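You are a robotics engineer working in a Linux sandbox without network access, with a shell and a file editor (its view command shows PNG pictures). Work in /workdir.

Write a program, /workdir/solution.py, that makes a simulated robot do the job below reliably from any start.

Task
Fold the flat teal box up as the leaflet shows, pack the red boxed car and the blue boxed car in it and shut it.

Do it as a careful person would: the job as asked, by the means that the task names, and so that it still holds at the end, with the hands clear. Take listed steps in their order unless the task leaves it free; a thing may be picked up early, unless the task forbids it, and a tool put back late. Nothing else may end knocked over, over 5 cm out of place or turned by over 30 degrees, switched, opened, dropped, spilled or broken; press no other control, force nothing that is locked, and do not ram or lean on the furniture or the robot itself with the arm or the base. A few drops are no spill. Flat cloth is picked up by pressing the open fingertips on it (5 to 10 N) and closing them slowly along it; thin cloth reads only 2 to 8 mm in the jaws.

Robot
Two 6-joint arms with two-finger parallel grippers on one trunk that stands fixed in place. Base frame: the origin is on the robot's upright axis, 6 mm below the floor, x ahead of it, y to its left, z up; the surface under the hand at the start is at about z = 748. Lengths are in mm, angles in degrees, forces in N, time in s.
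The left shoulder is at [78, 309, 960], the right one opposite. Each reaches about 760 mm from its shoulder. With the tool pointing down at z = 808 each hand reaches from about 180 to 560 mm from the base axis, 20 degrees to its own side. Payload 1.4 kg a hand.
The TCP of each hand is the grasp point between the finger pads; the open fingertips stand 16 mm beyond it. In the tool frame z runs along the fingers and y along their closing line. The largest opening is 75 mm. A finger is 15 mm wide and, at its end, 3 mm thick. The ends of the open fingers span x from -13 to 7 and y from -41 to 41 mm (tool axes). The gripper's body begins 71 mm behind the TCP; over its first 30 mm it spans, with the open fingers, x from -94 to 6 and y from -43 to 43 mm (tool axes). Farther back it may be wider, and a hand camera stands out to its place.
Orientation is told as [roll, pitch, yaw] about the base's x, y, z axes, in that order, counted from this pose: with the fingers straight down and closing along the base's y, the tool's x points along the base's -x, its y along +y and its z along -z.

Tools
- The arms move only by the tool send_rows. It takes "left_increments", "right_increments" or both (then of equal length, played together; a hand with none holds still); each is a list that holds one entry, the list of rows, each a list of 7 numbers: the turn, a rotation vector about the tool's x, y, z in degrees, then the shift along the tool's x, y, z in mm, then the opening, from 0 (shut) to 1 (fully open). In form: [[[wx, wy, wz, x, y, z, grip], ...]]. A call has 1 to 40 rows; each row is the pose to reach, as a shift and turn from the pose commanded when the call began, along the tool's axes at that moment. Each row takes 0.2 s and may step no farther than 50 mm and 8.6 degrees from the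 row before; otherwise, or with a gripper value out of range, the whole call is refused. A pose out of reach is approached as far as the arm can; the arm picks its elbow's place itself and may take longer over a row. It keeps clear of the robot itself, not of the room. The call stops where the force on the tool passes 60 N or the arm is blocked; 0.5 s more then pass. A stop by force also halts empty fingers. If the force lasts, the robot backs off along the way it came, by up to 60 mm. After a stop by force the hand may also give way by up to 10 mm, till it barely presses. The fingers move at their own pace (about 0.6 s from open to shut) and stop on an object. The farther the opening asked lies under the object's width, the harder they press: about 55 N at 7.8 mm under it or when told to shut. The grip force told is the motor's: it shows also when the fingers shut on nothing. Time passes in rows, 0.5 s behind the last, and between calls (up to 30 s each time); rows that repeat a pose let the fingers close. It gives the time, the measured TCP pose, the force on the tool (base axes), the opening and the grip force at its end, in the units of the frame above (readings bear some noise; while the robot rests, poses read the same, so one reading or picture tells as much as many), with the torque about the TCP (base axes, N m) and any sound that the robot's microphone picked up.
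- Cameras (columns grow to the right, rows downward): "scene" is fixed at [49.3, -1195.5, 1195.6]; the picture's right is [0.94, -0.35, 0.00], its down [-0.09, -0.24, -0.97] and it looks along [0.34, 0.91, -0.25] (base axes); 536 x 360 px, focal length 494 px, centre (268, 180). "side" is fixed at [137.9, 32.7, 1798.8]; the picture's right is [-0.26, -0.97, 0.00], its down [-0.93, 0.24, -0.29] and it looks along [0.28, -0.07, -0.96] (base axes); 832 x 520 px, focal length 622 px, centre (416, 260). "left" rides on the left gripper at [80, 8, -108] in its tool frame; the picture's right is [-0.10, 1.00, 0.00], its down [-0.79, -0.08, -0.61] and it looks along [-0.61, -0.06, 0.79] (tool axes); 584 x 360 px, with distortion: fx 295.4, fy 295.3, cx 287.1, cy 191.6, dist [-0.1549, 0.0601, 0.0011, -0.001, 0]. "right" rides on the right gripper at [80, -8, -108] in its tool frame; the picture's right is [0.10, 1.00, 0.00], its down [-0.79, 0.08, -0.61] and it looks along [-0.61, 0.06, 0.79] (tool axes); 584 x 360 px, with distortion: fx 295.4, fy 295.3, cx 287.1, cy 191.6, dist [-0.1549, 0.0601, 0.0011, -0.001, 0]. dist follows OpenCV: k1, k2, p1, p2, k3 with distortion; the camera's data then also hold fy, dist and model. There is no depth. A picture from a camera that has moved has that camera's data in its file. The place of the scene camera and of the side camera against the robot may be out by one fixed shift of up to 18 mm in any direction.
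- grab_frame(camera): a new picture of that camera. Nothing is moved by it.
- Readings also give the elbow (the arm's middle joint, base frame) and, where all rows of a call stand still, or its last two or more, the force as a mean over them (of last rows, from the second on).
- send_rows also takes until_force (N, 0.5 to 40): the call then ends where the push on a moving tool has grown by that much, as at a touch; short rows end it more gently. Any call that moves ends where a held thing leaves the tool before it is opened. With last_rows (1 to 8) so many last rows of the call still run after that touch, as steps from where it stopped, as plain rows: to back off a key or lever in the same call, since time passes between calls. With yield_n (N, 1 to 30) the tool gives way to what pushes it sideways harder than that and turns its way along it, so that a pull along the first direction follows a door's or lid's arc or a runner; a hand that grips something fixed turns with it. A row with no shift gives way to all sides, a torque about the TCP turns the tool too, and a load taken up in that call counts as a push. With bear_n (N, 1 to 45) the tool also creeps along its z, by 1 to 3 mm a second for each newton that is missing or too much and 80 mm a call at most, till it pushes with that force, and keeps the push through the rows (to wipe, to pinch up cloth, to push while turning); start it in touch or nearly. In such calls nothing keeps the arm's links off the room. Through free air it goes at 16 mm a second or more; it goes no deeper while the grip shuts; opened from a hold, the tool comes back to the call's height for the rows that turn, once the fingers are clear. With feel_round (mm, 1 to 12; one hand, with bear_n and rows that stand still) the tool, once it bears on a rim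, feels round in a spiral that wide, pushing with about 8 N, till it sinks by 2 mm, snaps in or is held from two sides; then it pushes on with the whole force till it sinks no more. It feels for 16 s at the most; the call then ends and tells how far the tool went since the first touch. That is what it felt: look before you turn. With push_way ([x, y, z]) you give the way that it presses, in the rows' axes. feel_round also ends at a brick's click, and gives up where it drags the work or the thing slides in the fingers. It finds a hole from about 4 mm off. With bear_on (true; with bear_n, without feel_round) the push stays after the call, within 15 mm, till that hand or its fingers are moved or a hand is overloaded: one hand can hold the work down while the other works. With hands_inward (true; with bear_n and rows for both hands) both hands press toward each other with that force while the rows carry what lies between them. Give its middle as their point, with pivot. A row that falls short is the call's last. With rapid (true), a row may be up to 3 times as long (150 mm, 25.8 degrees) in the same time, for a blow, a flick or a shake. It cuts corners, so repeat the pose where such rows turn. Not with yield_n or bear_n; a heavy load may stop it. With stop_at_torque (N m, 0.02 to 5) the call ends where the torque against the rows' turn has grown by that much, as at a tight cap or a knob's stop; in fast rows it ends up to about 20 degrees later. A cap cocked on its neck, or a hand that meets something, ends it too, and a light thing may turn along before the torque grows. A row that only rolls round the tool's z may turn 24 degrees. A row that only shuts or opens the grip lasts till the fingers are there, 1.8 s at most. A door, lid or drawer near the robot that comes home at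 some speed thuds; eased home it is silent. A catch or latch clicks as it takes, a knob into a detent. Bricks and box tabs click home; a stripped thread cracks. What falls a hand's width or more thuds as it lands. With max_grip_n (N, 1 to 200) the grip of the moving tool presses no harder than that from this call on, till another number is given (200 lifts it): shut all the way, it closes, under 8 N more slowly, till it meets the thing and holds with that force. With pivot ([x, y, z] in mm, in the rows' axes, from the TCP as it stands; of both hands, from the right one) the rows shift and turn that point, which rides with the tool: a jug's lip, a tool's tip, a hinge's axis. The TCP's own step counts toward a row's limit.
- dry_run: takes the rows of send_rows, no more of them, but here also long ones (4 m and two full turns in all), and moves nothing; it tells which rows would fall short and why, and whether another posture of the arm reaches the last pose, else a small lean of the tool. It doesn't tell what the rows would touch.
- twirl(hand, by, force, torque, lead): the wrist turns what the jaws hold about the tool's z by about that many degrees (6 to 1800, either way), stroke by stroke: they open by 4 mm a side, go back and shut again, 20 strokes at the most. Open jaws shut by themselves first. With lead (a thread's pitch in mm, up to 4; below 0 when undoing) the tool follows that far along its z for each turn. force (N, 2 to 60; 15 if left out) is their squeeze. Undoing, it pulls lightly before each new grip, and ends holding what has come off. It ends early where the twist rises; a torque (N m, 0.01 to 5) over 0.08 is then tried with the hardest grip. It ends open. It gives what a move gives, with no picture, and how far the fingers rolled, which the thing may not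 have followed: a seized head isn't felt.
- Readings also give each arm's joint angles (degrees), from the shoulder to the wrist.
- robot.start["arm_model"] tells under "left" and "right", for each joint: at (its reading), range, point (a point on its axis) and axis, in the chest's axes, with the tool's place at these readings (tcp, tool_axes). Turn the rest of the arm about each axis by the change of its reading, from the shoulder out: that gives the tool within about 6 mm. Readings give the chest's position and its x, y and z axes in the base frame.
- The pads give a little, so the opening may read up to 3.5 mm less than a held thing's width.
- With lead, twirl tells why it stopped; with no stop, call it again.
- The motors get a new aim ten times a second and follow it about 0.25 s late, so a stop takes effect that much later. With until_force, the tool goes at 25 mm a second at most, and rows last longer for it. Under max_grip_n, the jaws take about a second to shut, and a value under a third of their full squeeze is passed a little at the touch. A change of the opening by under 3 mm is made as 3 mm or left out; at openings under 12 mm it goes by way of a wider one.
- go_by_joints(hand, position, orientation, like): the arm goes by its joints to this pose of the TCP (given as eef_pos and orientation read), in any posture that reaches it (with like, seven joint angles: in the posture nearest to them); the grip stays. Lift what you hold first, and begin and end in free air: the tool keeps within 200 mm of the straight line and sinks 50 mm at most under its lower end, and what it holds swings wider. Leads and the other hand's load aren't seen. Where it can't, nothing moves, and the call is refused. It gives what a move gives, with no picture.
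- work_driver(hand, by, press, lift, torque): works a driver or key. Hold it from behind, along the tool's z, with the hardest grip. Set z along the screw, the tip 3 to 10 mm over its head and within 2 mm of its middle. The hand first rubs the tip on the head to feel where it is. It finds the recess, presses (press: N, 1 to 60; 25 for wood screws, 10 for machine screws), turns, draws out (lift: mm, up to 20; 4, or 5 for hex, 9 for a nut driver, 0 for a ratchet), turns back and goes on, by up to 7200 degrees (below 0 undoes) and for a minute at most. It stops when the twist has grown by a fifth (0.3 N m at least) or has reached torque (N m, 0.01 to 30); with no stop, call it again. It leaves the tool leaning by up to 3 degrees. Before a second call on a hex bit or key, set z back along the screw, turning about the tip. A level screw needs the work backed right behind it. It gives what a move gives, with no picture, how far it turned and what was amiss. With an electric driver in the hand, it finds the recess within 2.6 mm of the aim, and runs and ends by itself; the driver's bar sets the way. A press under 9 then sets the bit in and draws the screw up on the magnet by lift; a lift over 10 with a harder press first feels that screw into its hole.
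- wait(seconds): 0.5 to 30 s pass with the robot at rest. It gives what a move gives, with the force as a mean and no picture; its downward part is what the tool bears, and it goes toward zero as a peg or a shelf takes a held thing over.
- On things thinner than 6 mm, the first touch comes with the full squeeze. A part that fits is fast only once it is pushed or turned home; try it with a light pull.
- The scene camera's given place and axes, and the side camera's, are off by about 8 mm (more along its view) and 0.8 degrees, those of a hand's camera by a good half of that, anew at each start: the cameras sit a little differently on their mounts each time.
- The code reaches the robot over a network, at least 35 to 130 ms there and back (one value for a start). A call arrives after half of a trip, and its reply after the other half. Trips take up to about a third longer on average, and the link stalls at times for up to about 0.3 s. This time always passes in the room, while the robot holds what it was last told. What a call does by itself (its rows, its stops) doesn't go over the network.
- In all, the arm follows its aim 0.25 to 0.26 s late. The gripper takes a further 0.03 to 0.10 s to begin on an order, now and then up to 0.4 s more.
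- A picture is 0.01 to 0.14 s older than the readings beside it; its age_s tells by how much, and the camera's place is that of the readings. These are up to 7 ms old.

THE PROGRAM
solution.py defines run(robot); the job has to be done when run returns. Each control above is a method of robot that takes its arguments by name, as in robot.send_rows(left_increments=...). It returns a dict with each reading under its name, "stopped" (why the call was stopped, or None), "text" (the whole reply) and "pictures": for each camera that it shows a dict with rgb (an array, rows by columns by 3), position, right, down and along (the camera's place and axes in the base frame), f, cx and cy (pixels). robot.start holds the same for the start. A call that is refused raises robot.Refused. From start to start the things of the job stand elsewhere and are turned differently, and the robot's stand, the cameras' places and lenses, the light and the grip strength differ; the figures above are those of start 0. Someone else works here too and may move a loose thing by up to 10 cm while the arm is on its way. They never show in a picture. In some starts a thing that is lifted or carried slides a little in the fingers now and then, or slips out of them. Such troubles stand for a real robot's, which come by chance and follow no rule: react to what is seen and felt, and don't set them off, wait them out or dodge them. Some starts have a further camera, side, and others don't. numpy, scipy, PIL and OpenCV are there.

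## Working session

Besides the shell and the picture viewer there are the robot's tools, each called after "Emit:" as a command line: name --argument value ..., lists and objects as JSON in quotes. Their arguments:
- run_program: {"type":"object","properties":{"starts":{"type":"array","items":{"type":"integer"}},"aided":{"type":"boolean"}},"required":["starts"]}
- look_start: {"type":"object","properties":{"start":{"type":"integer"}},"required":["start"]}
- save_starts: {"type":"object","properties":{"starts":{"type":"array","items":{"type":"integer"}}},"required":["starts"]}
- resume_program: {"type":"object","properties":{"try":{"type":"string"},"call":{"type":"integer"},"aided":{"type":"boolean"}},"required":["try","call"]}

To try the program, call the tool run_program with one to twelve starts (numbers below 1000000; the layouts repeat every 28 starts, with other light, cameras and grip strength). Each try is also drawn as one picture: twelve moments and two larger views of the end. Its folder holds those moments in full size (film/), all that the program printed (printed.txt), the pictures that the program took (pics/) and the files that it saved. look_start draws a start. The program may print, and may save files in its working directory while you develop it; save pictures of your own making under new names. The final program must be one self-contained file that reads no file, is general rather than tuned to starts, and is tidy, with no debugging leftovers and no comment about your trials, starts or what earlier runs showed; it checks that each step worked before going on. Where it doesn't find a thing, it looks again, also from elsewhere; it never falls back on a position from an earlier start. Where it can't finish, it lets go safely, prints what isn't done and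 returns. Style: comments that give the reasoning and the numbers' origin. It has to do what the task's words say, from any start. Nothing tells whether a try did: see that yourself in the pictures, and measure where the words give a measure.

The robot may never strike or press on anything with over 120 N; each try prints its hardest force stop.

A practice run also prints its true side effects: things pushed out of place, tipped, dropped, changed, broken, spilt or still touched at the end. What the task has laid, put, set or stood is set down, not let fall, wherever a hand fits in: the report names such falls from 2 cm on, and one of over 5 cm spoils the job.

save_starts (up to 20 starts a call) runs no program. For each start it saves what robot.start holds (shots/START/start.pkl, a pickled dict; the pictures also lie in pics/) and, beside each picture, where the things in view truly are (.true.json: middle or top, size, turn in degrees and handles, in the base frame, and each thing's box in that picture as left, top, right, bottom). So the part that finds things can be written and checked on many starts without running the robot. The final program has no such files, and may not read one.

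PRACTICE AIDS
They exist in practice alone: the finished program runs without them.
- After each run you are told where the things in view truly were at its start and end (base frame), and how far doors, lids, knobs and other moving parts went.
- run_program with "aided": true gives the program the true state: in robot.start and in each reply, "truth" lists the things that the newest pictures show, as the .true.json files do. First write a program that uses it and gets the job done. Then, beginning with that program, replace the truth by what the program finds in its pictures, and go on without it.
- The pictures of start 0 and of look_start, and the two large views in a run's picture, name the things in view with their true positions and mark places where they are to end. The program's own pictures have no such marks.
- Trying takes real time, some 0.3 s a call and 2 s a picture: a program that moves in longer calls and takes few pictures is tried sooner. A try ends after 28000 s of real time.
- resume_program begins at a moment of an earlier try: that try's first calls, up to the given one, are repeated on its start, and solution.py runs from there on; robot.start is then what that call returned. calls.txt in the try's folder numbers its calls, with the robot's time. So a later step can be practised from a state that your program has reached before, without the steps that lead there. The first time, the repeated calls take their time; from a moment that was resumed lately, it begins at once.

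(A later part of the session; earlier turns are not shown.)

Emit:
run_program --starts '[387,346,350,352,353,354,355,356,357,358,360,361]' --aided true

```text
start 387: the program ran to its end; ended at 918 s after 487 calls; force stops 0; side effects: none; picture: runs/118_start387/film.png
truly, at the start (base frame, mm): flat teal box middle [390.0, 33.0, 739.0], turned -60.0 degrees; boxed car middle [359.0, 291.0, 751.0], turned -158.0 degrees; flat teal box inside top [391.0, 34.0, 740.0], turned -60.0 degrees; boxed car middle [378.0, -188.0, 751.0], turned -164.0 degrees; square mast middle [386.0, 437.0, 821.0], turned -83.0 degrees; flat teal box inner wall middle [268.0, -36.0, 739.0], turned to 0.0 degrees (shut 90.0, open 0.0); flat teal box wall top middle [290.0, -24.0, 739.0], turned to -0.0 degrees (shut 90.0, open 0.0); flat teal box front wall middle [311.0, -12.0, 739.0], turned to -0.0 degrees (shut 90.0, open 0.0); block battery middle [242.0, 461.0, 748.0], turned -83.0 degrees; knurled top nut middle [224.0, 534.0, 749.0], turned -173.0 degrees; flat teal box right front ear middle [358.0, -98.0, 739.0], turned to -0.0 degrees (shut 90.0, open 0.0); battery cover middle [252.0, 381.0, 750.0], turned -83.0 degrees; flat teal box left front ear middle [261.0, 72.0, 739.0], turned to -0.0 degrees (shut 90.0, open 0.0); white lamp pod middle [210.0, 623.0, 749.0], turned -83.0 degrees; flat teal box right side middle [439.0, -52.0, 739.0], turned to 0.0 degrees (shut 90.0, open 0.0); start tree base middle [361.0, 606.0, 757.0], turned -83.0 degrees
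truly, at the end (base frame, mm): flat teal box middle [337.0, 43.0, 739.0], turned -156.0 degrees; boxed car middle [367.0, 52.0, 754.0], turned 115.0 degrees; flat teal box inside top [338.0, 42.0, 740.0], turned -156.0 degrees; boxed car middle [313.0, 25.0, 754.0], turned -67.0 degrees; square mast middle [386.0, 437.0, 821.0], turned -83.0 degrees; battery cover middle [252.0, 381.0, 750.0], turned -83.0 degrees; flat teal box wall top middle [311.0, 104.0, 782.0], turned to 88.5 degrees (shut 90.0, open 0.0); flat teal box left front ear middle [356.0, 124.0, 761.0], turned to 89.5 degrees (shut 90.0, open 0.0); crank pulley middle [389.0, -368.0, 746.0], turned -83.0 degrees; flat teal box front wall middle [310.0, 107.0, 761.0], turned to 89.3 degrees (shut 90.0, open 0.0); flat teal box inner wall middle [313.0, 100.0, 761.0], turned to 90.6 degrees (shut 90.0, open 0.0); flat teal box lid flap middle [314.0, 96.0, 761.0], turned to 85.2 degrees (shut 90.0, open 0.0); flat teal box left side middle [408.0, 74.0, 761.0], turned to 89.4 degrees (shut 90.0, open 0.0); block battery middle [242.0, 461.0, 748.0], turned -83.0 degrees; flat teal box left lid wing middle [405.0, 68.0, 764.0], turned to 90.6 degrees (shut 90.0, open 0.0); flat teal box right back ear middle [316.0, -38.0, 761.0], turned to 89.3 degrees (shut 90.0, open 0.0)
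truly, parts that move: flat teal box inner wall turns from 90 (shut) to 0 (open) degrees: 0 at the start, 0 to 121.5 on the way, 90.6 at the end; flat teal box wall top turns from 90 (shut) to 0 (open) degrees: -0 at the start, -0 to 89.8 on the way, 88.5 at the end; flat teal box front wall turns from 90 (shut) to 0 (open) degrees: -0 at the start, -0 to 90.7 on the way, 89.3 at the end; flat teal box right front ear turns from 90 (shut) to 0 (open) degrees: -0 at the start, -0 to 148.5 on the way, 89.5 at the end; flat teal box left front ear turns from 90 (shut) to 0 (open) degrees: -0 at the start, -42.9 to 147.6 on the way, 89.5 at the end; flat teal box right side turns from 90 (shut) to 0 (open) degrees: 0 at the start, 0 to 128.9 on the way, 89.4 at the end; flat teal box left back ear turns from 90 (shut) to 0 (open) degrees: 0 at the start, -42.9 to 172 on the way, 89.5 at the end; flat teal box left side turns from 90 (shut) to 0 (open) degrees: 0 at the start, 0 to 150.8 on the way, 89.4 at the end

start 346: the program ran to its end; ended at 1036 s after 580 calls; force stops 0; side effects: none; picture: runs/118_start346/film.png
truly, at the start (base frame, mm): flat teal box middle [437.0, 51.0, 733.0], turned -69.0 degrees; boxed car middle [372.0, 260.0, 747.0], turned 45.0 degrees; flat teal box inside top [438.0, 51.0, 735.0], turned -69.0 degrees; boxed car middle [398.0, -154.0, 747.0], turned -94.0 degrees; flat teal box left side middle [402.0, 142.0, 733.0], turned to 0.0 degrees (shut 90.0, open 0.0); flat teal box left front ear middle [315.0, 110.0, 733.0], turned to -0.0 degrees (shut 90.0, open 0.0); flat teal box left back ear middle [486.0, 174.0, 733.0], turned to 0.0 degrees (shut 90.0, open 0.0); carburetor middle [353.0, -407.0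, 745.0], turned -91.0 degrees; flat teal box front wall middle [352.0, 19.0, 733.0], turned to -0.0 degrees (shut 90.0, open 0.0); flat teal box wall top middle [328.0, 10.0, 733.0], turned to -0.0 degrees (shut 90.0, open 0.0); flat teal box inner wall middle [306.0, 1.0, 733.0], turned to 0.0 degrees (shut 90.0, open 0.0); crank pulley middle [360.0, -327.0, 741.0], turned -91.0 degrees; battery cover middle [325.0, 434.0, 744.0], turned -91.0 degrees; flat teal box back wall middle [522.0, 83.0, 733.0], turned to -0.0 degrees (shut 90.0, open 0.0); flat teal box left lid wing middle [573.0, 196.0, 733.0], turned to 0.0 degrees (shut 90.0, open 0.0); square mast middle [465.0, 471.0, 814.0], turned -91.0 degrees
truly, at the end (base frame, mm): flat teal box middle [335.0, 29.0, 733.0], turned -156.0 degrees; boxed car middle [365.0, 36.0, 750.0], turned -66.0 degrees; flat teal box inside top [336.0, 27.0, 735.0], turned -156.0 degrees; boxed car middle [314.0, 11.0, 750.0], turned -66.0 degrees; crank pulley middle [360.0, -327.0, 741.0], turned -91.0 degrees; flat teal box wall top middle [308.0, 89.0, 776.0], turned to 91.3 degrees (shut 90.0, open 0.0); carburetor middle [353.0, -407.0, 745.0], turned -91.0 degrees; flat teal box left front ear middle [353.0, 109.0, 755.0], turned to 89.5 degrees (shut 90.0, open 0.0); flat teal box front wall middle [307.0, 92.0, 755.0], turned to 89.3 degrees (shut 90.0, open 0.0); intake manifold middle [470.0, -329.0, 743.0], turned -91.0 degrees; flat teal box inner wall middle [310.0, 85.0, 755.0], turned to 87.8 degrees (shut 90.0, open 0.0); battery cover middle [325.0, 434.0, 744.0], turned -91.0 degrees; flat teal box lid flap middle [311.0, 81.0, 753.0], turned to 84.0 degrees (shut 90.0, open 0.0); flat teal box right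 front ear middle [263.0, 68.0, 755.0], turned to 89.5 degrees (shut 90.0, open 0.0); finned valve cover middle [463.0, -409.0, 741.0], turned -91.0 degrees; flat teal box right back ear middle [314.0, -53.0, 755.0], turned to 90.0 degrees (shut 90.0, open 0.0)
truly, parts that move: flat teal box left side turns from 90 (shut) to 0 (open) degrees: 0 at the start, 0 to 160 on the way, 89.7 at the end; flat teal box left front ear turns from 90 (shut) to 0 (open) degrees: -0 at the start, -75.6 to 145.1 on the way, 89.5 at the end; flat teal box left back ear turns from 90 (shut) to 0 (open) degrees: 0 at the start, -75.5 to 172 on the way, 90 at the end; flat teal box front wall turns from 90 (shut) to 0 (open) degrees: -0 at the start, -0 to 90.7 on the way, 89.3 at the end; flat teal box wall top turns from 90 (shut) to 0 (open) degrees: -0 at the start, -0 to 92.8 on the way, 91.3 at the end; flat teal box inner wall turns from 90 (shut) to 0 (open) degrees: 0 at the start, 0 to 119.8 on the way, 87.8 at the end; flat teal box back wall turns from 90 (shut) to 0 (open) degrees: -0 at the start, -2.3 to 90.6 on the way, 87.3 at the end; flat teal box left lid wing turns from 90 (shut) to 0 (open) degrees: 0 at the start, 0 to 172 on the way, 91.8 at the end

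start 350: the program ran to its end; ended at 1034 s after 610 calls; force stops 0; side effects: none; picture: runs/118_start350/film.png
truly, at the start (base frame, mm): flat teal box middle [494.0, -13.0, 741.0], turned -166.0 degrees; boxed car middle [502.0, 323.0, 755.0], turned -118.0 degrees; flat teal box inside top [495.0, -14.0, 743.0], turned -166.0 degrees; boxed car middle [311.0, -27.0, 754.0], turned 141.0 degrees; flat teal box right side middle [399.0, -37.0, 741.0], turned to 0.0 degrees (shut 90.0, open 0.0); flat teal box right back ear middle [422.0, -124.0, 741.0], turned to 0.0 degrees (shut 90.0, open 0.0); flat teal box right front ear middle [377.0, 53.0, 741.0], turned to -0.0 degrees (shut 90.0, open 0.0); flat teal box right lid wing middle [453.0, -208.0, 741.0], turned to 0.0 degrees (shut 90.0, open 0.0); flat teal box back wall middle [517.0, -101.0, 741.0], turned to -0.0 degrees (shut 90.0, open 0.0); battery cover middle [330.0, 441.0, 752.0], turned -96.0 degrees; block battery middle [338.0, 521.0, 750.0], turned -96.0 degrees; crank pulley middle [302.0, -320.0, 749.0], turned -96.0 degrees; knurled top nut middle [336.0, 596.0, 751.0], turned 174.0 degrees; flat teal box front wall middle [472.0, 75.0, 741.0], turned to -0.0 degrees (shut 90.0, open 0.0); flat teal box lid middle [538.0, -183.0, 741.0], turned to 0.0 degrees (shut 90.0, open 0.0); square mast middle [473.0, 466.0, 824.0], turned -96.0 degrees
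truly, at the end (base frame, mm): flat teal box middle [334.0, 36.0, 741.0], turned -155.0 degrees; boxed car middle [361.0, 46.0, 757.0], turned 115.0 degrees; flat teal box inside top [335.0, 35.0, 743.0], turned -155.0 degrees; boxed car middle [309.0, 21.0, 757.0], turned -65.0 degrees; crank pulley middle [302.0, -320.0, 749.0], turned -96.0 degrees; flat teal box wall top middle [307.0, 96.0, 784.0], turned to 89.5 degrees (shut 90.0, open 0.0); intake manifold middle [412.0, -331.0, 751.0], turned -96.0 degrees; flat teal box left front ear middle [352.0, 117.0, 763.0], turned to 89.5 degrees (shut 90.0, open 0.0); flat teal box front wall middle [306.0, 99.0, 763.0], turned to 89.3 degrees (shut 90.0, open 0.0); flat teal box inner wall middle [309.0, 93.0, 763.0], turned to 89.6 degrees (shut 90.0, open 0.0); flat teal box lid flap middle [310.0, 89.0, 761.0], turned to 84.2 degrees (shut 90.0, open 0.0); finned valve cover middle [398.0, -410.0, 749.0], turned -96.0 degrees; battery cover middle [330.0, 441.0, 752.0], turned -96.0 degrees; flat teal box right front ear middle [262.0, 76.0, 763.0], turned to 89.5 degrees (shut 90.0, open 0.0); flat teal box left side middle [404.0, 68.0, 763.0], turned to 89.6 degrees (shut 90.0, open 0.0); flat teal box left lid wing middle [402.0, 61.0, 765.0], turned to 91.6 degrees (shut 90.0, open 0.0)
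truly, parts that move: flat teal box right side turns from 90 (shut) to 0 (open) degrees: 0 at the start, 0 to 136.9 on the way, 89.6 at the end; flat teal box right back ear turns from 90 (shut) to 0 (open) degrees: 0 at the start, -4.7 to 172 on the way, 89.4 at the end; flat teal box right front ear turns from 90 (shut) to 0 (open) degrees: -0 at the start, -4.7 to 149 on the way, 89.5 at the end; flat teal box right lid wing turns from 90 (shut) to 0 (open) degrees: 0 at the start, 0 to 172 on the way, 89.5 at the end; flat teal box back wall turns from 90 (shut) to 0 (open) degrees: -0 at the start, -2.3 to 90.6 on the way, 87.2 at the end; flat teal box front wall turns from 90 (shut) to 0 (open) degrees: -0 at the start, -0 to 90.7 on the way, 89.3 at the end; flat teal box lid turns from 90 (shut) to 0 (open) degrees: 0 at the start, -0.1 to 95.3 on the way, 95.3 at the end; flat teal box inner wall turns from 90 (shut) to 0 (open) degrees: 0 at the start, 0 to 119.4 on the way, 89.6 at the end

start 352: the program ran to its end; ended at 818 s after 448 calls; force stops 0; side effects: none; picture: runs/118_start352/film.png
truly, at the start (base frame, mm): flat teal box middle [316.0, -48.0, 736.0], turned -104.0 degrees; boxed car middle [474.0, 129.0, 747.0], turned -169.0 degrees; flat teal box inside top [318.0, -48.0, 737.0], turned -104.0 degrees; boxed car middle [332.0, -304.0, 747.0], turned 126.0 degrees; square mast middle [415.0, 353.0, 821.0], turned -94.0 degrees; start tree base middle [421.0, 523.0, 755.0], turned -94.0 degrees; knurled top nut middle [273.0, 477.0, 746.0], turned 176.0 degrees; block battery middle [278.0, 402.0, 745.0], turned -94.0 degrees; white lamp pod middle [275.0, 568.0, 746.0], turned -94.0 degrees; battery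 cover middle [273.0, 322.0, 747.0], turned -94.0 degrees; start tree leaflet middle [620.0, 510.0, 867.0], turned -94.0 degrees; flat teal box right side middle [293.0, -143.0, 736.0], turned to 0.0 degrees (shut 90.0, open 0.0); flat teal box right front ear middle [203.0, -121.0, 736.0], turned to -0.0 degrees (shut 90.0, open 0.0); flat teal box right back ear middle [380.0, -164.0, 736.0], turned to 0.0 degrees (shut 90.0, open 0.0); flat teal box front wall middle [228.0, -27.0, 736.0], turned to -0.0 degrees (shut 90.0, open 0.0); flat teal box back wall middle [404.0, -69.0, 736.0], turned to -0.0 degrees (shut 90.0, open 0.0)
truly, at the end (base frame, mm): flat teal box middle [333.0, 36.0, 736.0], turned -158.0 degrees; boxed car middle [363.0, 45.0, 750.0], turned 113.0 degrees; flat teal box inside top [334.0, 34.0, 737.0], turned -158.0 degrees; boxed car middle [306.0, 19.0, 750.0], turned -68.0 degrees; square mast middle [415.0, 353.0, 821.0], turned -94.0 degrees; battery cover middle [273.0, 322.0, 747.0], turned -94.0 degrees; flat teal box wall top middle [308.0, 97.0, 779.0], turned to 89.5 degrees (shut 90.0, open 0.0); flat teal box left front ear middle [354.0, 115.0, 758.0], turned to 89.5 degrees (shut 90.0, open 0.0); block battery middle [278.0, 402.0, 745.0], turned -94.0 degrees; flat teal box front wall middle [307.0, 100.0, 758.0], turned to 89.3 degrees (shut 90.0, open 0.0); flat teal box inner wall middle [310.0, 93.0, 758.0], turned to 89.5 degrees (shut 90.0, open 0.0); flat teal box lid flap middle [311.0, 89.0, 757.0], turned to 84.6 degrees (shut 90.0, open 0.0); crank pulley middle [273.0, -439.0, 743.0], turned -94.0 degrees; flat teal box right front ear middle [262.0, 78.0, 758.0], turned to 89.5 degrees (shut 90.0, open 0.0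); intake manifold middle [383.0, -447.0, 746.0], turned -94.0 degrees; flat teal box right back ear middle [309.0, -45.0, 757.0], turned to 89.4 degrees (shut 90.0, open 0.0)
truly, parts that move: flat teal box right side turns from 90 (shut) to 0 (open) degrees: 0 at the start, 0 to 128.6 on the way, 89.5 at the end; flat teal box right front ear turns from 90 (shut) to 0 (open) degrees: -0 at the start, -0 to 146.5 on the way, 89.5 at the end; flat teal box right back ear turns from 90 (shut) to 0 (open) degrees: 0 at the start, -0.5 to 172 on the way, 89.4 at the end; flat teal box front wall turns from 90 (shut) to 0 (open) degrees: -0 at the start, -0 to 90.7 on the way, 89.3 at the end; flat teal box back wall turns from 90 (shut) to 0 (open) degrees: -0 at the start, -2 to 90.6 on the way, 87.2 at the end; flat teal box right lid wing turns from 90 (shut) to 0 (open) degrees: 0 at the start, 0 to 170.6 on the way, 90.6 at the end; flat teal box left front ear turns from 90 (shut) to 0 (open) degrees: -0 at the start, -70.8 to 140 on the way, 89.5 at the end; flat teal box left side turns from 90 (shut) to 0 (open) degrees: 0 at the start, 0 to 158.6 on the way, 89.5 at the end

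start 353: the program ran to its end; ended at 870 s after 501 calls; force stops 0; side effects: none; picture: runs/118_start353/film.png
truly, at the start (base frame, mm): flat teal box middle [339.0, -50.0, 749.0], turned -84.0 degrees; boxed car middle [398.0, 164.0, 761.0], turned 133.0 degrees; flat teal box inside top [341.0, -50.0, 750.0], turned -84.0 degrees; boxed car middle [265.0, -247.0, 761.0], turned 58.0 degrees; square mast middle [323.0, 385.0, 830.0], turned -85.0 degrees; flat teal box right side middle [349.0, -148.0, 749.0], turned to 0.0 degrees (shut 90.0, open 0.0); flat teal box right front ear middle [256.0, -157.0, 749.0], turned to -0.0 degrees (shut 90.0, open 0.0); flat teal box front wall middle [249.0, -59.0, 749.0], turned to -0.0 degrees (shut 90.0, open 0.0); flat teal box wall top middle [224.0, -62.0, 749.0], turned to -0.0 degrees (shut 90.0, open 0.0); block battery middle [180.0, 414.0, 758.0], turned -85.0 degrees; flat teal box right back ear middle [438.0, -138.0, 749.0], turned to 0.0 degrees (shut 90.0, open 0.0); start tree base middle [304.0, 554.0, 767.0], turned -85.0 degrees; flat teal box inner wall middle [199.0, -64.0, 749.0], turned to 0.0 degrees (shut 90.0, open 0.0); knurled top nut middle [164.0, 488.0, 758.0], turned -175.0 degrees; battery cover middle [186.0, 334.0, 760.0], turned -85.0 degrees; flat teal box back wall middle [429.0, -41.0, 749.0], turned to -0.0 degrees (shut 90.0, open 0.0)
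truly, at the end (base frame, mm): flat teal box middle [334.0, 29.0, 749.0], turned -154.0 degrees; boxed car middle [363.0, 40.0, 764.0], turned 116.0 degrees; flat teal box inside top [335.0, 28.0, 750.0], turned -154.0 degrees; boxed car middle [309.0, 14.0, 764.0], turned 117.0 degrees; square mast middle [323.0, 385.0, 830.0], turned -85.0 degrees; flat teal box wall top middle [305.0, 89.0, 792.0], turned to 89.0 degrees (shut 90.0, open 0.0); flat teal box left front ear middle [350.0, 110.0, 770.0], turned to 89.5 degrees (shut 90.0, open 0.0); battery cover middle [186.0, 334.0, 760.0], turned -85.0 degrees; flat teal box front wall middle [304.0, 92.0, 770.0], turned to 89.3 degrees (shut 90.0, open 0.0); flat teal box inner wall middle [307.0, 85.0, 771.0], turned to 90.0 degrees (shut 90.0, open 0.0); flat teal box lid flap middle [309.0, 81.0, 769.0], turned to 84.1 degrees (shut 90.0, open 0.0); intake manifold middle [406.0, -411.0, 759.0], turned -85.0 degrees; flat teal box right front ear middle [261.0, 67.0, 770.0], turned to 89.5 degrees (shut 90.0, open 0.0); flat teal box left side middle [403.0, 63.0, 770.0], turned to 89.7 degrees (shut 90.0, open 0.0); block battery middle [180.0, 414.0, 758.0], turned -85.0 degrees; flat teal box right back ear middle [317.0, -53.0, 770.0], turned to 89.4 degrees (shut 90.0, open 0.0)
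truly, parts that move: flat teal box right side turns from 90 (shut) to 0 (open) degrees: 0 at the start, 0 to 134.8 on the way, 89.7 at the end; flat teal box right front ear turns from 90 (shut) to 0 (open) degrees: -0 at the start, -1.1 to 148.4 on the way, 89.5 at the end; flat teal box front wall turns from 90 (shut) to 0 (open) degrees: -0 at the start, -0 to 90.7 on the way, 89.3 at the end; flat teal box wall top turns from 90 (shut) to 0 (open) degrees: -0 at the start, -0 to 90.6 on the way, 89 at the end; flat teal box right back ear turns from 90 (shut) to 0 (open) degrees: 0 at the start, -1.6 to 172 on the way, 89.4 at the end; flat teal box inner wall turns from 90 (shut) to 0 (open) degrees: 0 at the start, 0 to 121.1 on the way, 90 at the end; flat teal box back wall turns from 90 (shut) to 0 (open) degrees: -0 at the start, -1.4 to 90.6 on the way, 87.3 at the end; flat teal box left side turns from 90 (shut) to 0 (open) degrees: 0 at the start, 0 to 160.2 on the way, 89.7 at the end

start 354: the program ran to its end; ended at 905 s after 508 calls; force stops 0; side effects: none; picture: runs/118_start354/film.png
truly, at the start (base frame, mm): flat teal box middle [418.0, 56.0, 733.0], turned -90.0 degrees; boxed car middle [300.0, 221.0, 746.0], turned 164.0 degrees; flat teal box inside top [420.0, 56.0, 735.0], turned -90.0 degrees; boxed car middle [359.0, -219.0, 747.0], turned 114.0 degrees; flat teal box right front ear middle [325.0, -41.0, 733.0], turned to -0.0 degrees (shut 90.0, open 0.0); flat teal box right side middle [418.0, -42.0, 733.0], turned to 0.0 degrees (shut 90.0, open 0.0); flat teal box left front ear middle [326.0, 155.0, 733.0], turned to -0.0 degrees (shut 90.0, open 0.0); flat teal box left side middle [419.0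, 154.0, 733.0], turned to 0.0 degrees (shut 90.0, open 0.0); flat teal box front wall middle [327.0, 57.0, 733.0], turned to -0.0 degrees (shut 90.0, open 0.0); flat teal box wall top middle [302.0, 57.0, 733.0], turned to -0.0 degrees (shut 90.0, open 0.0); flat teal box inner wall middle [278.0, 57.0, 733.0], turned to 0.0 degrees (shut 90.0, open 0.0); crank pulley middle [302.0, -292.0, 740.0], turned -97.0 degrees; flat teal box right back ear middle [508.0, -42.0, 733.0], turned to 0.0 degrees (shut 90.0, open 0.0); flat teal box left back ear middle [509.0, 154.0, 733.0], turned to 0.0 degrees (shut 90.0, open 0.0); intake manifold middle [411.0, -305.0, 745.0], turned -97.0 degrees; flat teal box back wall middle [509.0, 56.0, 733.0], turned to -0.0 degrees (shut 90.0, open 0.0)
truly, at the end (base frame, mm): flat teal box middle [335.0, 32.0, 733.0], turned -156.0 degrees; boxed car middle [360.0, 41.0, 749.0], turned 114.0 degrees; flat teal box inside top [336.0, 31.0, 735.0], turned -156.0 degrees; boxed car middle [312.0, 17.0, 749.0], turned -66.0 degrees; crank pulley middle [302.0, -292.0, 740.0], turned -97.0 degrees; carburetor middle [288.0, -371.0, 745.0], turned -97.0 degrees; intake manifold middle [411.0, -305.0, 745.0], turned -97.0 degrees; flat teal box wall top middle [308.0, 93.0, 777.0], turned to 89.6 degrees (shut 90.0, open 0.0); flat teal box left front ear middle [354.0, 113.0, 755.0], turned to 89.5 degrees (shut 90.0, open 0.0); finned valve cover middle [397.0, -384.0, 741.0], turned -97.0 degrees; flat teal box front wall middle [307.0, 96.0, 755.0], turned to 89.3 degrees (shut 90.0, open 0.0); flat teal box inner wall middle [310.0, 89.0, 755.0], turned to 89.4 degrees (shut 90.0, open 0.0); flat teal box lid flap middle [312.0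, 85.0, 754.0], turned to 84.3 degrees (shut 90.0, open 0.0); flat teal box right front ear middle [263.0, 73.0, 755.0], turned to 89.5 degrees (shut 90.0, open 0.0); battery cover middle [342.0, 468.0, 745.0], turned -97.0 degrees; flat teal box right back ear middle [314.0, -49.0, 755.0], turned to 89.4 degrees (shut 90.0, open 0.0)
truly, parts that move: flat teal box right front ear turns from 90 (shut) to 0 (open) degrees: -0 at the start, -0.1 to 146.1 on the way, 89.5 at the end; flat teal box right side turns from 90 (shut) to 0 (open) degrees: 0 at the start, 0 to 134 on the way, 89.7 at the end; flat teal box left front ear turns from 90 (shut) to 0 (open) degrees: -0 at the start, -70.8 to 146.5 on the way, 89.5 at the end; flat teal box left side turns from 90 (shut) to 0 (open) degrees: 0 at the start, 0 to 158.8 on the way, 89.7 at the end; flat teal box front wall turns from 90 (shut) to 0 (open) degrees: -0 at the start, -0 to 90.7 on the way, 89.3 at the end; flat teal box wall top turns from 90 (shut) to 0 (open) degrees: -0 at the start, -0 to 90.9 on the way, 89.6 at the end; flat teal box inner wall turns from 90 (shut) to 0 (open) degrees: 0 at the start, 0 to 119.3 on the way, 89.4 at the end; flat teal box right back ear turns from 90 (shut) to 0 (open) degrees: 0 at the start, -0.6 to 172 on the way, 89.4 at the end

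start 355: the program ran to its end; ended at 898 s after 508 calls; force stops 0; side effects: none; picture: runs/118_start355/film.png
truly, at the start (base frame, mm): flat teal box middle [308.0, 77.0, 742.0], turned -86.0 degrees; boxed car middle [415.0, 380.0, 756.0], turned 46.0 degrees; flat teal box inside top [310.0, 77.0, 744.0], turned -86.0 degrees; boxed car middle [313.0, -111.0, 756.0], turned 173.0 degrees; flat teal box right side middle [315.0, -21.0, 742.0], turned to 0.0 degrees (shut 90.0, open 0.0); flat teal box right front ear middle [223.0, -27.0, 742.0], turned to -0.0 degrees (shut 90.0, open 0.0); flat teal box front wall middle [218.0, 71.0, 742.0], turned to -0.0 degrees (shut 90.0, open 0.0); flat teal box wall top middle [193.0, 69.0, 742.0], turned to -0.0 degrees (shut 90.0, open 0.0); flat teal box right back ear middle [405.0, -14.0, 742.0], turned to 0.0 degrees (shut 90.0, open 0.0); square mast middle [347.0, 528.0, 823.0], turned -85.0 degrees; flat teal box inner wall middle [169.0, 68.0, 742.0], turned to -0.0 degrees (shut 90.0, open 0.0); flat teal box back wall middle [399.0, 84.0, 742.0], turned to -0.0 degrees (shut 90.0, open 0.0); battery cover middle [212.0, 475.0, 753.0], turned -85.0 degrees; block battery middle [204.0, 555.0, 751.0], turned -85.0 degrees; flat teal box left side middle [302.0, 175.0, 742.0], turned to 0.0 degrees (shut 90.0, open 0.0); flat teal box left front ear middle [209.0, 169.0, 742.0], turned to -0.0 degrees (shut 90.0, open 0.0)
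truly, at the end (base frame, mm): flat teal box middle [335.0, 29.0, 742.0], turned -154.0 degrees; boxed car middle [365.0, 40.0, 759.0], turned -64.0 degrees; flat teal box inside top [336.0, 28.0, 744.0], turned -154.0 degrees; boxed car middle [318.0, 3.0, 759.0], turned -66.0 degrees; crank pulley middle [333.0, -277.0, 749.0], turned -85.0 degrees; carburetor middle [335.0, -357.0, 753.0], turned -85.0 degrees; intake manifold middle [442.0, -267.0, 753.0], turned -85.0 degrees; flat teal box wall top middle [306.0, 89.0, 785.0], turned to 89.8 degrees (shut 90.0, open 0.0); flat teal box left front ear middle [351.0, 110.0, 764.0], turned to 89.5 degrees (shut 90.0, open 0.0); finned valve cover middle [445.0, -347.0, 750.0], turned -85.0 degrees; flat teal box front wall middle [305.0, 92.0, 764.0], turned to 89.3 degrees (shut 90.0, open 0.0); flat teal box inner wall middle [308.0, 85.0, 764.0], turned to 89.3 degrees (shut 90.0, open 0.0); flat teal box lid flap middle [310.0, 81.0, 763.0], turned to 84.2 degrees (shut 90.0, open 0.0); flat teal box right front ear middle [262.0, 67.0, 764.0], turned to 89.5 degrees (shut 90.0, open 0.0); flat teal box right back ear middle [318.0, -53.0, 764.0], turned to 89.4 degrees (shut 90.0, open 0.0); flat teal box left side middle [404.0, 63.0, 764.0], turned to 89.7 degrees (shut 90.0, open 0.0)
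truly, parts that move: flat teal box right side turns from 90 (shut) to 0 (open) degrees: 0 at the start, 0 to 138.5 on the way, 89.7 at the end; flat teal box right front ear turns from 90 (shut) to 0 (open) degrees: -0 at the start, -8.1 to 148.8 on the way, 89.5 at the end; flat teal box front wall turns from 90 (shut) to 0 (open) degrees: -0 at the start, -0 to 90.8 on the way, 89.3 at the end; flat teal box wall top turns from 90 (shut) to 0 (open) degrees: -0 at the start, -0 to 98.8 on the way, 89.8 at the end; flat teal box right back ear turns from 90 (shut) to 0 (open) degrees: 0 at the start, -8.1 to 172 on the way, 89.4 at the end; flat teal box inner wall turns from 90 (shut) to 0 (open) degrees: -0 at the start, -0 to 122.9 on the way, 89.3 at the end; flat teal box back wall turns from 90 (shut) to 0 (open) degrees: -0 at the start, -1.2 to 90.6 on the way, 87.2 at the end; flat teal box left side turns from 90 (shut) to 0 (open) degrees: 0 at the start, 0 to 151 on the way, 89.7 at the end

start 356: the program ran to its end; ended at 873 s after 478 calls; force stops 0; side effects: none; picture: runs/118_start356/film.png
truly, at the start (base frame, mm): flat teal box middle [401.0, -14.0, 742.0], turned -98.0 degrees; boxed car middle [461.0, 234.0, 756.0], turned 92.0 degrees; flat teal box inside top [403.0, -14.0, 744.0], turned -98.0 degrees; boxed car middle [426.0, -188.0, 756.0], turned 161.0 degrees; battery cover middle [338.0, 420.0, 754.0], turned -94.0 degrees; block battery middle [344.0, 499.0, 751.0], turned -94.0 degrees; flat teal box right front ear middle [296.0, -99.0, 742.0], turned to -0.0 degrees (shut 90.0, open 0.0); flat teal box right side middle [388.0, -112.0, 742.0], turned to 0.0 degrees (shut 90.0, open 0.0);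 square mast middle [480.0, 450.0, 826.0], turned -94.0 degrees; knurled top nut middle [339.0, 575.0, 752.0], turned 176.0 degrees; flat teal box front wall middle [311.0, -2.0, 742.0], turned to -0.0 degrees (shut 90.0, open 0.0); flat teal box wall top middle [287.0, 2.0, 742.0], turned to -0.0 degrees (shut 90.0, open 0.0); flat teal box inner wall middle [262.0, 5.0, 742.0], turned to 0.0 degrees (shut 90.0, open 0.0); flat teal box right back ear middle [477.0, -124.0, 742.0], turned to 0.0 degrees (shut 90.0, open 0.0); white lamp pod middle [342.0, 665.0, 753.0], turned -94.0 degrees; crank pulley middle [334.0, -342.0, 749.0], turned -94.0 degrees
truly, at the end (base frame, mm): flat teal box middle [332.0, 40.0, 742.0], turned -156.0 degrees; boxed car middle [361.0, 43.0, 759.0], turned 113.0 degrees; flat teal box inside top [333.0, 38.0, 744.0], turned -156.0 degrees; boxed car middle [310.0, 20.0, 759.0], turned -65.0 degrees; crank pulley middle [334.0, -342.0, 749.0], turned -94.0 degrees; flat teal box wall top middle [306.0, 100.0, 785.0], turned to 88.1 degrees (shut 90.0, open 0.0); flat teal box left front ear middle [351.0, 120.0, 764.0], turned to 89.5 degrees (shut 90.0, open 0.0); battery cover middle [338.0, 420.0, 754.0], turned -94.0 degrees; flat teal box front wall middle [304.0, 103.0, 764.0], turned to 89.3 degrees (shut 90.0, open 0.0); flat teal box inner wall middle [307.0, 97.0, 764.0], turned to 91.0 degrees (shut 90.0, open 0.0); flat teal box lid flap middle [309.0, 92.0, 765.0], turned to 85.4 degrees (shut 90.0, open 0.0); carburetor middle [324.0, -421.0, 753.0], turned -94.0 degrees; intake manifold middle [444.0, -350.0, 753.0], turned -94.0 degrees; flat teal box right front ear middle [260.0, 80.0, 764.0], turned to 89.5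 degrees (shut 90.0, open 0.0); square mast middle [480.0, 450.0, 826.0], turned -94.0 degrees; flat teal box left side middle [403.0, 70.0, 764.0], turned to 89.3 degrees (shut 90.0, open 0.0)
truly, parts that move: flat teal box right front ear turns from 90 (shut) to 0 (open) degrees: -0 at the start, -5.1 to 144.2 on the way, 89.5 at the end; flat teal box right side turns from 90 (shut) to 0 (open) degrees: 0 at the start, 0 to 137.3 on the way, 89.3 at the end; flat teal box front wall turns from 90 (shut) to 0 (open) degrees: -0 at the start, -0 to 90.7 on the way, 89.3 at the end; flat teal box wall top turns from 90 (shut) to 0 (open) degrees: -0 at the start, -0 to 88.8 on the way, 88.1 at the end; flat teal box inner wall turns from 90 (shut) to 0 (open) degrees: 0 at the start, 0 to 121.1 on the way, 91 at the end; flat teal box right back ear turns from 90 (shut) to 0 (open) degrees: 0 at the start, -5.1 to 172 on the way, 89.3 at the end; flat teal box left front ear turns from 90 (shut) to 0 (open) degrees: -0 at the start, -36.8 to 149.9 on the way, 89.5 at the end; flat teal box left side turns from 90 (shut) to 0 (open) degrees: 0 at the start, 0 to 149.2 on the way, 89.3 at the end

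start 357: the program ran to its end; ended at 1010 s after 589 calls; force stops 0; side effects: none; picture: runs/118_start357/film.png
truly, at the start (base frame, mm): flat teal box middle [359.0, 41.0, 740.0], turned -57.0 degrees; boxed car middle [333.0, 281.0, 752.0], turned -123.0 degrees; flat teal box inside top [360.0, 42.0, 741.0], turned -57.0 degrees; boxed car middle [581.0, -139.0, 752.0], turned -36.0 degrees; battery cover middle [286.0, 430.0, 752.0], turned -89.0 degrees; block battery middle [285.0, 510.0, 748.0], turned -89.0 degrees; square mast middle [425.0, 471.0, 830.0], turned -89.0 degrees; carburetor middle [339.0, -409.0, 750.0], turned -89.0 degrees; knurled top nut middle [274.0, 585.0, 750.0], turned -179.0 degrees; crank pulley middle [343.0, -329.0, 746.0], turned -89.0 degrees; finned valve cover middle [449.0, -408.0, 748.0], turned -89.0 degrees; white lamp pod middle [270.0, 675.0, 750.0], turned -89.0 degrees; intake manifold middle [453.0, -328.0, 750.0], turned -89.0 degrees; start tree base middle [419.0, 641.0, 760.0], turned -89.0 degrees; model engine leaflet middle [629.0, -537.0, 871.0], turned -89.0 degrees; flat teal box left back ear middle [381.0, 172.0, 740.0], turned to 0.0 degrees (shut 90.0, open 0.0)
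truly, at the end (base frame, mm): flat teal box middle [333.0, 37.0, 740.0], turned -156.0 degrees; boxed car middle [362.0, 45.0, 755.0], turned 115.0 degrees; flat teal box inside top [334.0, 36.0, 741.0], turned -156.0 degrees; boxed car middle [309.0, 23.0, 755.0], turned 114.0 degrees; crank pulley middle [343.0, -329.0, 746.0], turned -89.0 degrees; flat teal box wall top middle [306.0, 98.0, 783.0], turned to 88.1 degrees (shut 90.0, open 0.0); flat teal box left front ear middle [351.0, 118.0, 761.0], turned to 89.5 degrees (shut 90.0, open 0.0); carburetor middle [339.0, -409.0, 750.0], turned -89.0 degrees; flat teal box front wall middle [305.0, 101.0, 761.0], turned to 89.3 degrees (shut 90.0, open 0.0); intake manifold middle [453.0, -328.0, 750.0], turned -89.0 degrees; flat teal box inner wall middle [308.0, 94.0, 762.0], turned to 90.9 degrees (shut 90.0, open 0.0); battery cover middle [286.0, 430.0, 752.0], turned -89.0 degrees; flat teal box lid flap middle [309.0, 90.0, 762.0], turned to 85.0 degrees (shut 90.0, open 0.0); square mast middle [425.0, 471.0, 830.0], turned -89.0 degrees; flat teal box right front ear middle [261.0, 77.0, 761.0], turned to 89.5 degrees (shut 90.0, open 0.0); finned valve cover middle [449.0, -408.0, 748.0], turned -89.0 degrees
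truly, parts that move: flat teal box left back ear turns from 90 (shut) to 0 (open) degrees: 0 at the start, -50.8 to 172 on the way, 89.3 at the end; flat teal box left side turns from 90 (shut) to 0 (open) degrees: 0 at the start, 0 to 153.2 on the way, 89.4 at the end; flat teal box left lid wing turns from 90 (shut) to 0 (open) degrees: 0 at the start, 0 to 172 on the way, 91.8 at the end; flat teal box right front ear turns from 90 (shut) to 0 (open) degrees: -0 at the start, -1.4 to 147.6 on the way, 89.5 at the end; flat teal box left front ear turns from 90 (shut) to 0 (open) degrees: -0 at the start, -50.8 to 147.3 on the way, 89.5 at the end; flat teal box back wall turns from 90 (shut) to 0 (open) degrees: -0 at the start, -1.1 to 90.6 on the way, 87.2 at the end; flat teal box front wall turns from 90 (shut) to 0 (open) degrees: -0 at the start, -0 to 90.7 on the way, 89.3 at the end; flat teal box lid turns from 90 (shut) to 0 (open) degrees: -0 at the start, -0.2 to 94.5 on the way, 94.5 at the end

start 358: the program ran to its end; ended at 923 s after 551 calls; force stops 0; side effects: none; picture: runs/118_start358/film.png
truly, at the start (base frame, mm): flat teal box middle [336.0, -84.0, 751.0], turned -87.0 degrees; boxed car middle [271.0, 186.0, 763.0], turned -84.0 degrees; flat teal box inside top [338.0, -84.0, 753.0], turned -87.0 degrees; boxed car middle [258.0, -304.0, 763.0], turned 173.0 degrees; flat teal box left front ear middle [238.0, 8.0, 751.0], turned to -0.0 degrees (shut 90.0, open 0.0); flat teal box left side middle [330.0, 14.0, 751.0], turned to 0.0 degrees (shut 90.0, open 0.0); flat teal box front wall middle [245.0, -90.0, 751.0], turned to -0.0 degrees (shut 90.0, open 0.0); flat teal box right side middle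 [342.0, -182.0, 751.0], turned to 0.0 degrees (shut 90.0, open 0.0); flat teal box right front ear middle [249.0, -188.0, 751.0], turned to -0.0 degrees (shut 90.0, open 0.0); flat teal box wall top middle [220.0, -91.0, 751.0], turned to -0.0 degrees (shut 90.0, open 0.0); flat teal box inner wall middle [196.0, -93.0, 751.0], turned to 0.0 degrees (shut 90.0, open 0.0); flat teal box left back ear middle [420.0, 19.0, 751.0], turned to 0.0 degrees (shut 90.0, open 0.0); crank pulley middle [256.0, -421.0, 759.0], turned -95.0 degrees; intake manifold middle [365.0, -431.0, 761.0], turned -95.0 degrees; flat teal box right back ear middle [432.0, -177.0, 751.0], turned to 0.0 degrees (shut 90.0, open 0.0); flat teal box back wall middle [427.0, -79.0, 751.0], turned to -0.0 degrees (shut 90.0, open 0.0)
truly, at the end (base frame, mm): flat teal box middle [331.0, 39.0, 751.0], turned -157.0 degrees; boxed car middle [360.0, 47.0, 766.0], turned -66.0 degrees; flat teal box inside top [332.0, 38.0, 753.0], turned -157.0 degrees; boxed car middle [304.0, 24.0, 766.0], turned -67.0 degrees; square mast middle [416.0, 368.0, 834.0], turned -95.0 degrees; battery cover middle [273.0, 340.0, 763.0], turned -95.0 degrees; flat teal box wall top middle [305.0, 100.0, 795.0], turned to 88.8 degrees (shut 90.0, open 0.0); flat teal box left front ear middle [351.0, 119.0, 773.0], turned to 89.5 degrees (shut 90.0, open 0.0); flat teal box front wall middle [304.0, 103.0, 773.0], turned to 89.3 degrees (shut 90.0, open 0.0); block battery middle [280.0, 420.0, 760.0], turned -95.0 degrees; flat teal box inner wall middle [307.0, 96.0, 773.0], turned to 90.2 degrees (shut 90.0, open 0.0); flat teal box lid flap middle [308.0, 92.0, 773.0], turned to 84.7 degrees (shut 90.0, open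 0.0); crank pulley middle [256.0, -421.0, 759.0], turned -95.0 degrees; intake manifold middle [365.0, -431.0, 761.0], turned -95.0 degrees; flat teal box right front ear middle [260.0, 80.0, 773.0], turned to 89.5 degrees (shut 90.0, open 0.0); flat teal box left side middle [402.0, 69.0, 773.0], turned to 89.5 degrees (shut 90.0, open 0.0)
truly, parts that move: flat teal box left front ear turns from 90 (shut) to 0 (open) degrees: -0 at the start, -71.9 to 145.5 on the way, 89.5 at the end; flat teal box left side turns from 90 (shut) to 0 (open) degrees: 0 at the start, 0 to 159.3 on the way, 89.5 at the end; flat teal box front wall turns from 90 (shut) to 0 (open) degrees: -0 at the start, -0 to 90.7 on the way, 89.3 at the end; flat teal box right side turns from 90 (shut) to 0 (open) degrees: 0 at the start, 0 to 135.8 on the way, 89.5 at the end; flat teal box right front ear turns from 90 (shut) to 0 (open) degrees: -0 at the start, -2.6 to 147.6 on the way, 89.5 at the end; flat teal box wall top turns from 90 (shut) to 0 (open) degrees: -0 at the start, -0 to 90.1 on the way, 88.8 at the end; flat teal box inner wall turns from 90 (shut) to 0 (open) degrees: 0 at the start, 0 to 120.2 on the way, 90.2 at the end; flat teal box left back ear turns from 90 (shut) to 0 (open) degrees: 0 at the start, -71.9 to 172 on the way, 89.6 at the end

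start 360: the program ran to its end; ended at 940 s after 527 calls; force stops 0; side effects: none; picture: runs/118_start360/film.png
truly, at the start (base frame, mm): flat teal box middle [347.0, -73.0, 743.0], turned -107.0 degrees; boxed car middle [331.0, 242.0, 756.0], turned 18.0 degrees; flat teal box inside top [348.0, -73.0, 744.0], turned -107.0 degrees; boxed car middle [345.0, -285.0, 755.0], turned -118.0 degrees; flat teal box left front ear middle [287.0, 48.0, 743.0], turned to -0.0 degrees (shut 90.0, open 0.0); flat teal box left side middle [375.0, 21.0, 743.0], turned to 0.0 degrees (shut 90.0, open 0.0); flat teal box front wall middle [260.0, -46.0, 743.0], turned to -0.0 degrees (shut 90.0, open 0.0); flat teal box wall top middle [236.0, -39.0, 743.0], turned to -0.0 degrees (shut 90.0, open 0.0); flat teal box inner wall middle [213.0, -32.0, 743.0], turned to 0.0 degrees (shut 90.0, open 0.0); flat teal box left back ear middle [461.0, -6.0, 743.0], turned to 0.0 degrees (shut 90.0, open 0.0); flat teal box right side middle [318.0, -167.0, 743.0], turned to 0.0 degrees (shut 90.0, open 0.0); flat teal box right back ear middle [404.0, -193.0, 743.0], turned to 0.0 degrees (shut 90.0, open 0.0); flat teal box back wall middle [433.0, -99.0, 743.0], turned to -0.0 degrees (shut 90.0, open 0.0); flat teal box right front ear middle [229.0, -139.0, 743.0], turned to -0.0 degrees (shut 90.0, open 0.0); square mast middle [390.0, 364.0, 825.0], turned -95.0 degrees; flat teal box left lid wing middle [544.0, -41.0, 743.0], turned to 0.0 degrees (shut 90.0, open 0.0)
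truly, at the end (base frame, mm): flat teal box middle [334.0, 36.0, 743.0], turned -155.0 degrees; boxed car middle [363.0, 44.0, 758.0], turned -65.0 degrees; flat teal box inside top [335.0, 34.0, 744.0], turned -155.0 degrees; boxed car middle [309.0, 23.0, 758.0], turned -65.0 degrees; square mast middle [390.0, 364.0, 825.0], turned -95.0 degrees; battery cover middle [247.0, 336.0, 754.0], turned -95.0 degrees; flat teal box wall top middle [307.0, 96.0, 786.0], turned to 89.4 degrees (shut 90.0, open 0.0); flat teal box left front ear middle [352.0, 117.0, 765.0], turned to 89.5 degrees (shut 90.0, open 0.0); flat teal box front wall middle [306.0, 99.0, 765.0], turned to 89.3 degrees (shut 90.0, open 0.0); flat teal box inner wall middle [308.0, 93.0, 765.0], turned to 89.6 degrees (shut 90.0, open 0.0); flat teal box lid flap middle [310.0, 88.0, 762.0], turned to 83.9 degrees (shut 90.0, open 0.0); intake manifold middle [338.0, -435.0, 753.0], turned -95.0 degrees; flat teal box right front ear middle [262.0, 75.0, 765.0], turned to 89.5 degrees (shut 90.0, open 0.0); flat teal box left side middle [404.0, 68.0, 765.0], turned to 89.7 degrees (shut 90.0, open 0.0); flat teal box left lid wing middle [402.0, 61.0, 766.0], turned to 91.8 degrees (shut 90.0, open 0.0); flat teal box right back ear middle [314.0, -46.0, 764.0], turned to 89.4 degrees (shut 90.0, open 0.0)
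truly, parts that move: flat teal box left front ear turns from 90 (shut) to 0 (open) degrees: -0 at the start, -64.1 to 145.2 on the way, 89.5 at the end; flat teal box left side turns from 90 (shut) to 0 (open) degrees: 0 at the start, 0 to 157.1 on the way, 89.7 at the end; flat teal box front wall turns from 90 (shut) to 0 (open) degrees: -0 at the start, -0 to 90.7 on the way, 89.3 at the end; flat teal box wall top turns from 90 (shut) to 0 (open) degrees: -0 at the start, -0 to 90.7 on the way, 89.4 at the end; flat teal box inner wall turns from 90 (shut) to 0 (open) degrees: 0 at the start, 0 to 118.9 on the way, 89.6 at the end; flat teal box left back ear turns from 90 (shut) to 0 (open) degrees: 0 at the start, -64 to 172 on the way, 89.4 at the end; flat teal box right side turns from 90 (shut) to 0 (open) degrees: 0 at the start, 0 to 134.2 on the way, 89.7 at the end; flat teal box right back ear turns from 90 (shut) to 0 (open) degrees: 0 at the start, -0.8 to 172 on the way, 89.4 at the end

start 361: the program ran to its end; ended at 908 s after 511 calls; force stops 0; side effects: none; picture: runs/118_start361/film.png
truly, at the start (base frame, mm): flat teal box middle [298.0, 83.0, 738.0], turned -102.0 degrees; boxed car middle [300.0, 368.0, 750.0], turned -48.0 degrees; flat teal box inside top [300.0, 82.0, 740.0], turned -102.0 degrees; boxed car middle [362.0, -146.0, 750.0], turned 77.0 degrees; flat teal box right side middle [278.0, -13.0, 738.0], turned to 0.0 degrees (shut 90.0, open 0.0); flat teal box left side middle [318.0, 179.0, 738.0], turned to 0.0 degrees (shut 90.0, open 0.0); flat teal box right front ear middle [187.0, 6.0, 738.0], turned to -0.0 degrees (shut 90.0, open 0.0); flat teal box right back ear middle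 [367.0, -32.0, 738.0], turned to 0.0 degrees (shut 90.0, open 0.0); flat teal box left front ear middle [227.0, 197.0, 738.0], turned to -0.0 degrees (shut 90.0, open 0.0); flat teal box left back ear middle [406.0, 160.0, 738.0], turned to 0.0 degrees (shut 90.0, open 0.0); flat teal box front wall middle [209.0, 101.0, 738.0], turned to -0.0 degrees (shut 90.0, open 0.0); flat teal box back wall middle [387.0, 64.0, 738.0], turned to -0.0 degrees (shut 90.0, open 0.0); flat teal box wall top middle [185.0, 106.0, 738.0], turned to -0.0 degrees (shut 90.0, open 0.0); flat teal box inner wall middle [161.0, 111.0, 738.0], turned to 0.0 degrees (shut 90.0, open 0.0); flat teal box right lid wing middle [456.0, -40.0, 738.0], turned to 0.0 degrees (shut 90.0, open 0.0); flat teal box lid middle [471.0, 47.0, 738.0], turned to -0.0 degrees (shut 90.0, open 0.0)
truly, at the end (base frame, mm): flat teal box middle [338.0, 41.0, 738.0], turned -156.0 degrees; boxed car middle [370.0, 44.0, 753.0], turned -65.0 degrees; flat teal box inside top [339.0, 39.0, 740.0], turned -156.0 degrees; boxed car middle [315.0, 27.0, 753.0], turned 114.0 degrees; crank pulley middle [281.0, -282.0, 745.0], turned -86.0 degrees; intake manifold middle [391.0, -274.0, 749.0], turned -86.0 degrees; carburetor middle [282.0, -362.0, 750.0], turned -86.0 degrees; finned valve cover middle [392.0, -355.0, 746.0], turned -86.0 degrees; flat teal box wall top middle [312.0, 101.0, 781.0], turned to 89.4 degrees (shut 90.0, open 0.0); flat teal box left front ear middle [357.0, 121.0, 760.0], turned to 89.5 degrees (shut 90.0, open 0.0); flat teal box front wall middle [310.0, 105.0, 760.0], turned to 89.3 degrees (shut 90.0, open 0.0); flat teal box inner wall middle [313.0, 98.0, 760.0], turned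 to 89.6 degrees (shut 90.0, open 0.0); flat teal box lid flap middle [315.0, 94.0, 759.0], turned to 84.4 degrees (shut 90.0, open 0.0); flat teal box right front ear middle [266.0, 81.0, 760.0], turned to 89.5 degrees (shut 90.0, open 0.0); square mast middle [317.0, 522.0, 818.0], turned -86.0 degrees; flat teal box left side middle [408.0, 72.0, 760.0], turned to 89.7 degrees (shut 90.0, open 0.0)
truly, parts that move: flat teal box right side turns from 90 (shut) to 0 (open) degrees: 0 at the start, 0 to 132.9 on the way, 89.7 at the end; flat teal box left side turns from 90 (shut) to 0 (open) degrees: 0 at the start, 0 to 149.3 on the way, 89.7 at the end; flat teal box right front ear turns from 90 (shut) to 0 (open) degrees: -0 at the start, -0 to 145.2 on the way, 89.5 at the end; flat teal box right back ear turns from 90 (shut) to 0 (open) degrees: 0 at the start, -0.5 to 172 on the way, 89.3 at the end; flat teal box left front ear turns from 90 (shut) to 0 (open) degrees: -0 at the start, -37.1 to 147.1 on the way, 89.5 at the end; flat teal box left back ear turns from 90 (shut) to 0 (open) degrees: 0 at the start, -37 to 172 on the way, 90.2 at the end; flat teal box front wall turns from 90 (shut) to 0 (open) degrees: -0 at the start, -0 to 90.7 on the way, 89.3 at the end; flat teal box back wall turns from 90 (shut) to 0 (open) degrees: -0 at the start, -1.5 to 90.6 on the way, 87.2 at the end
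```

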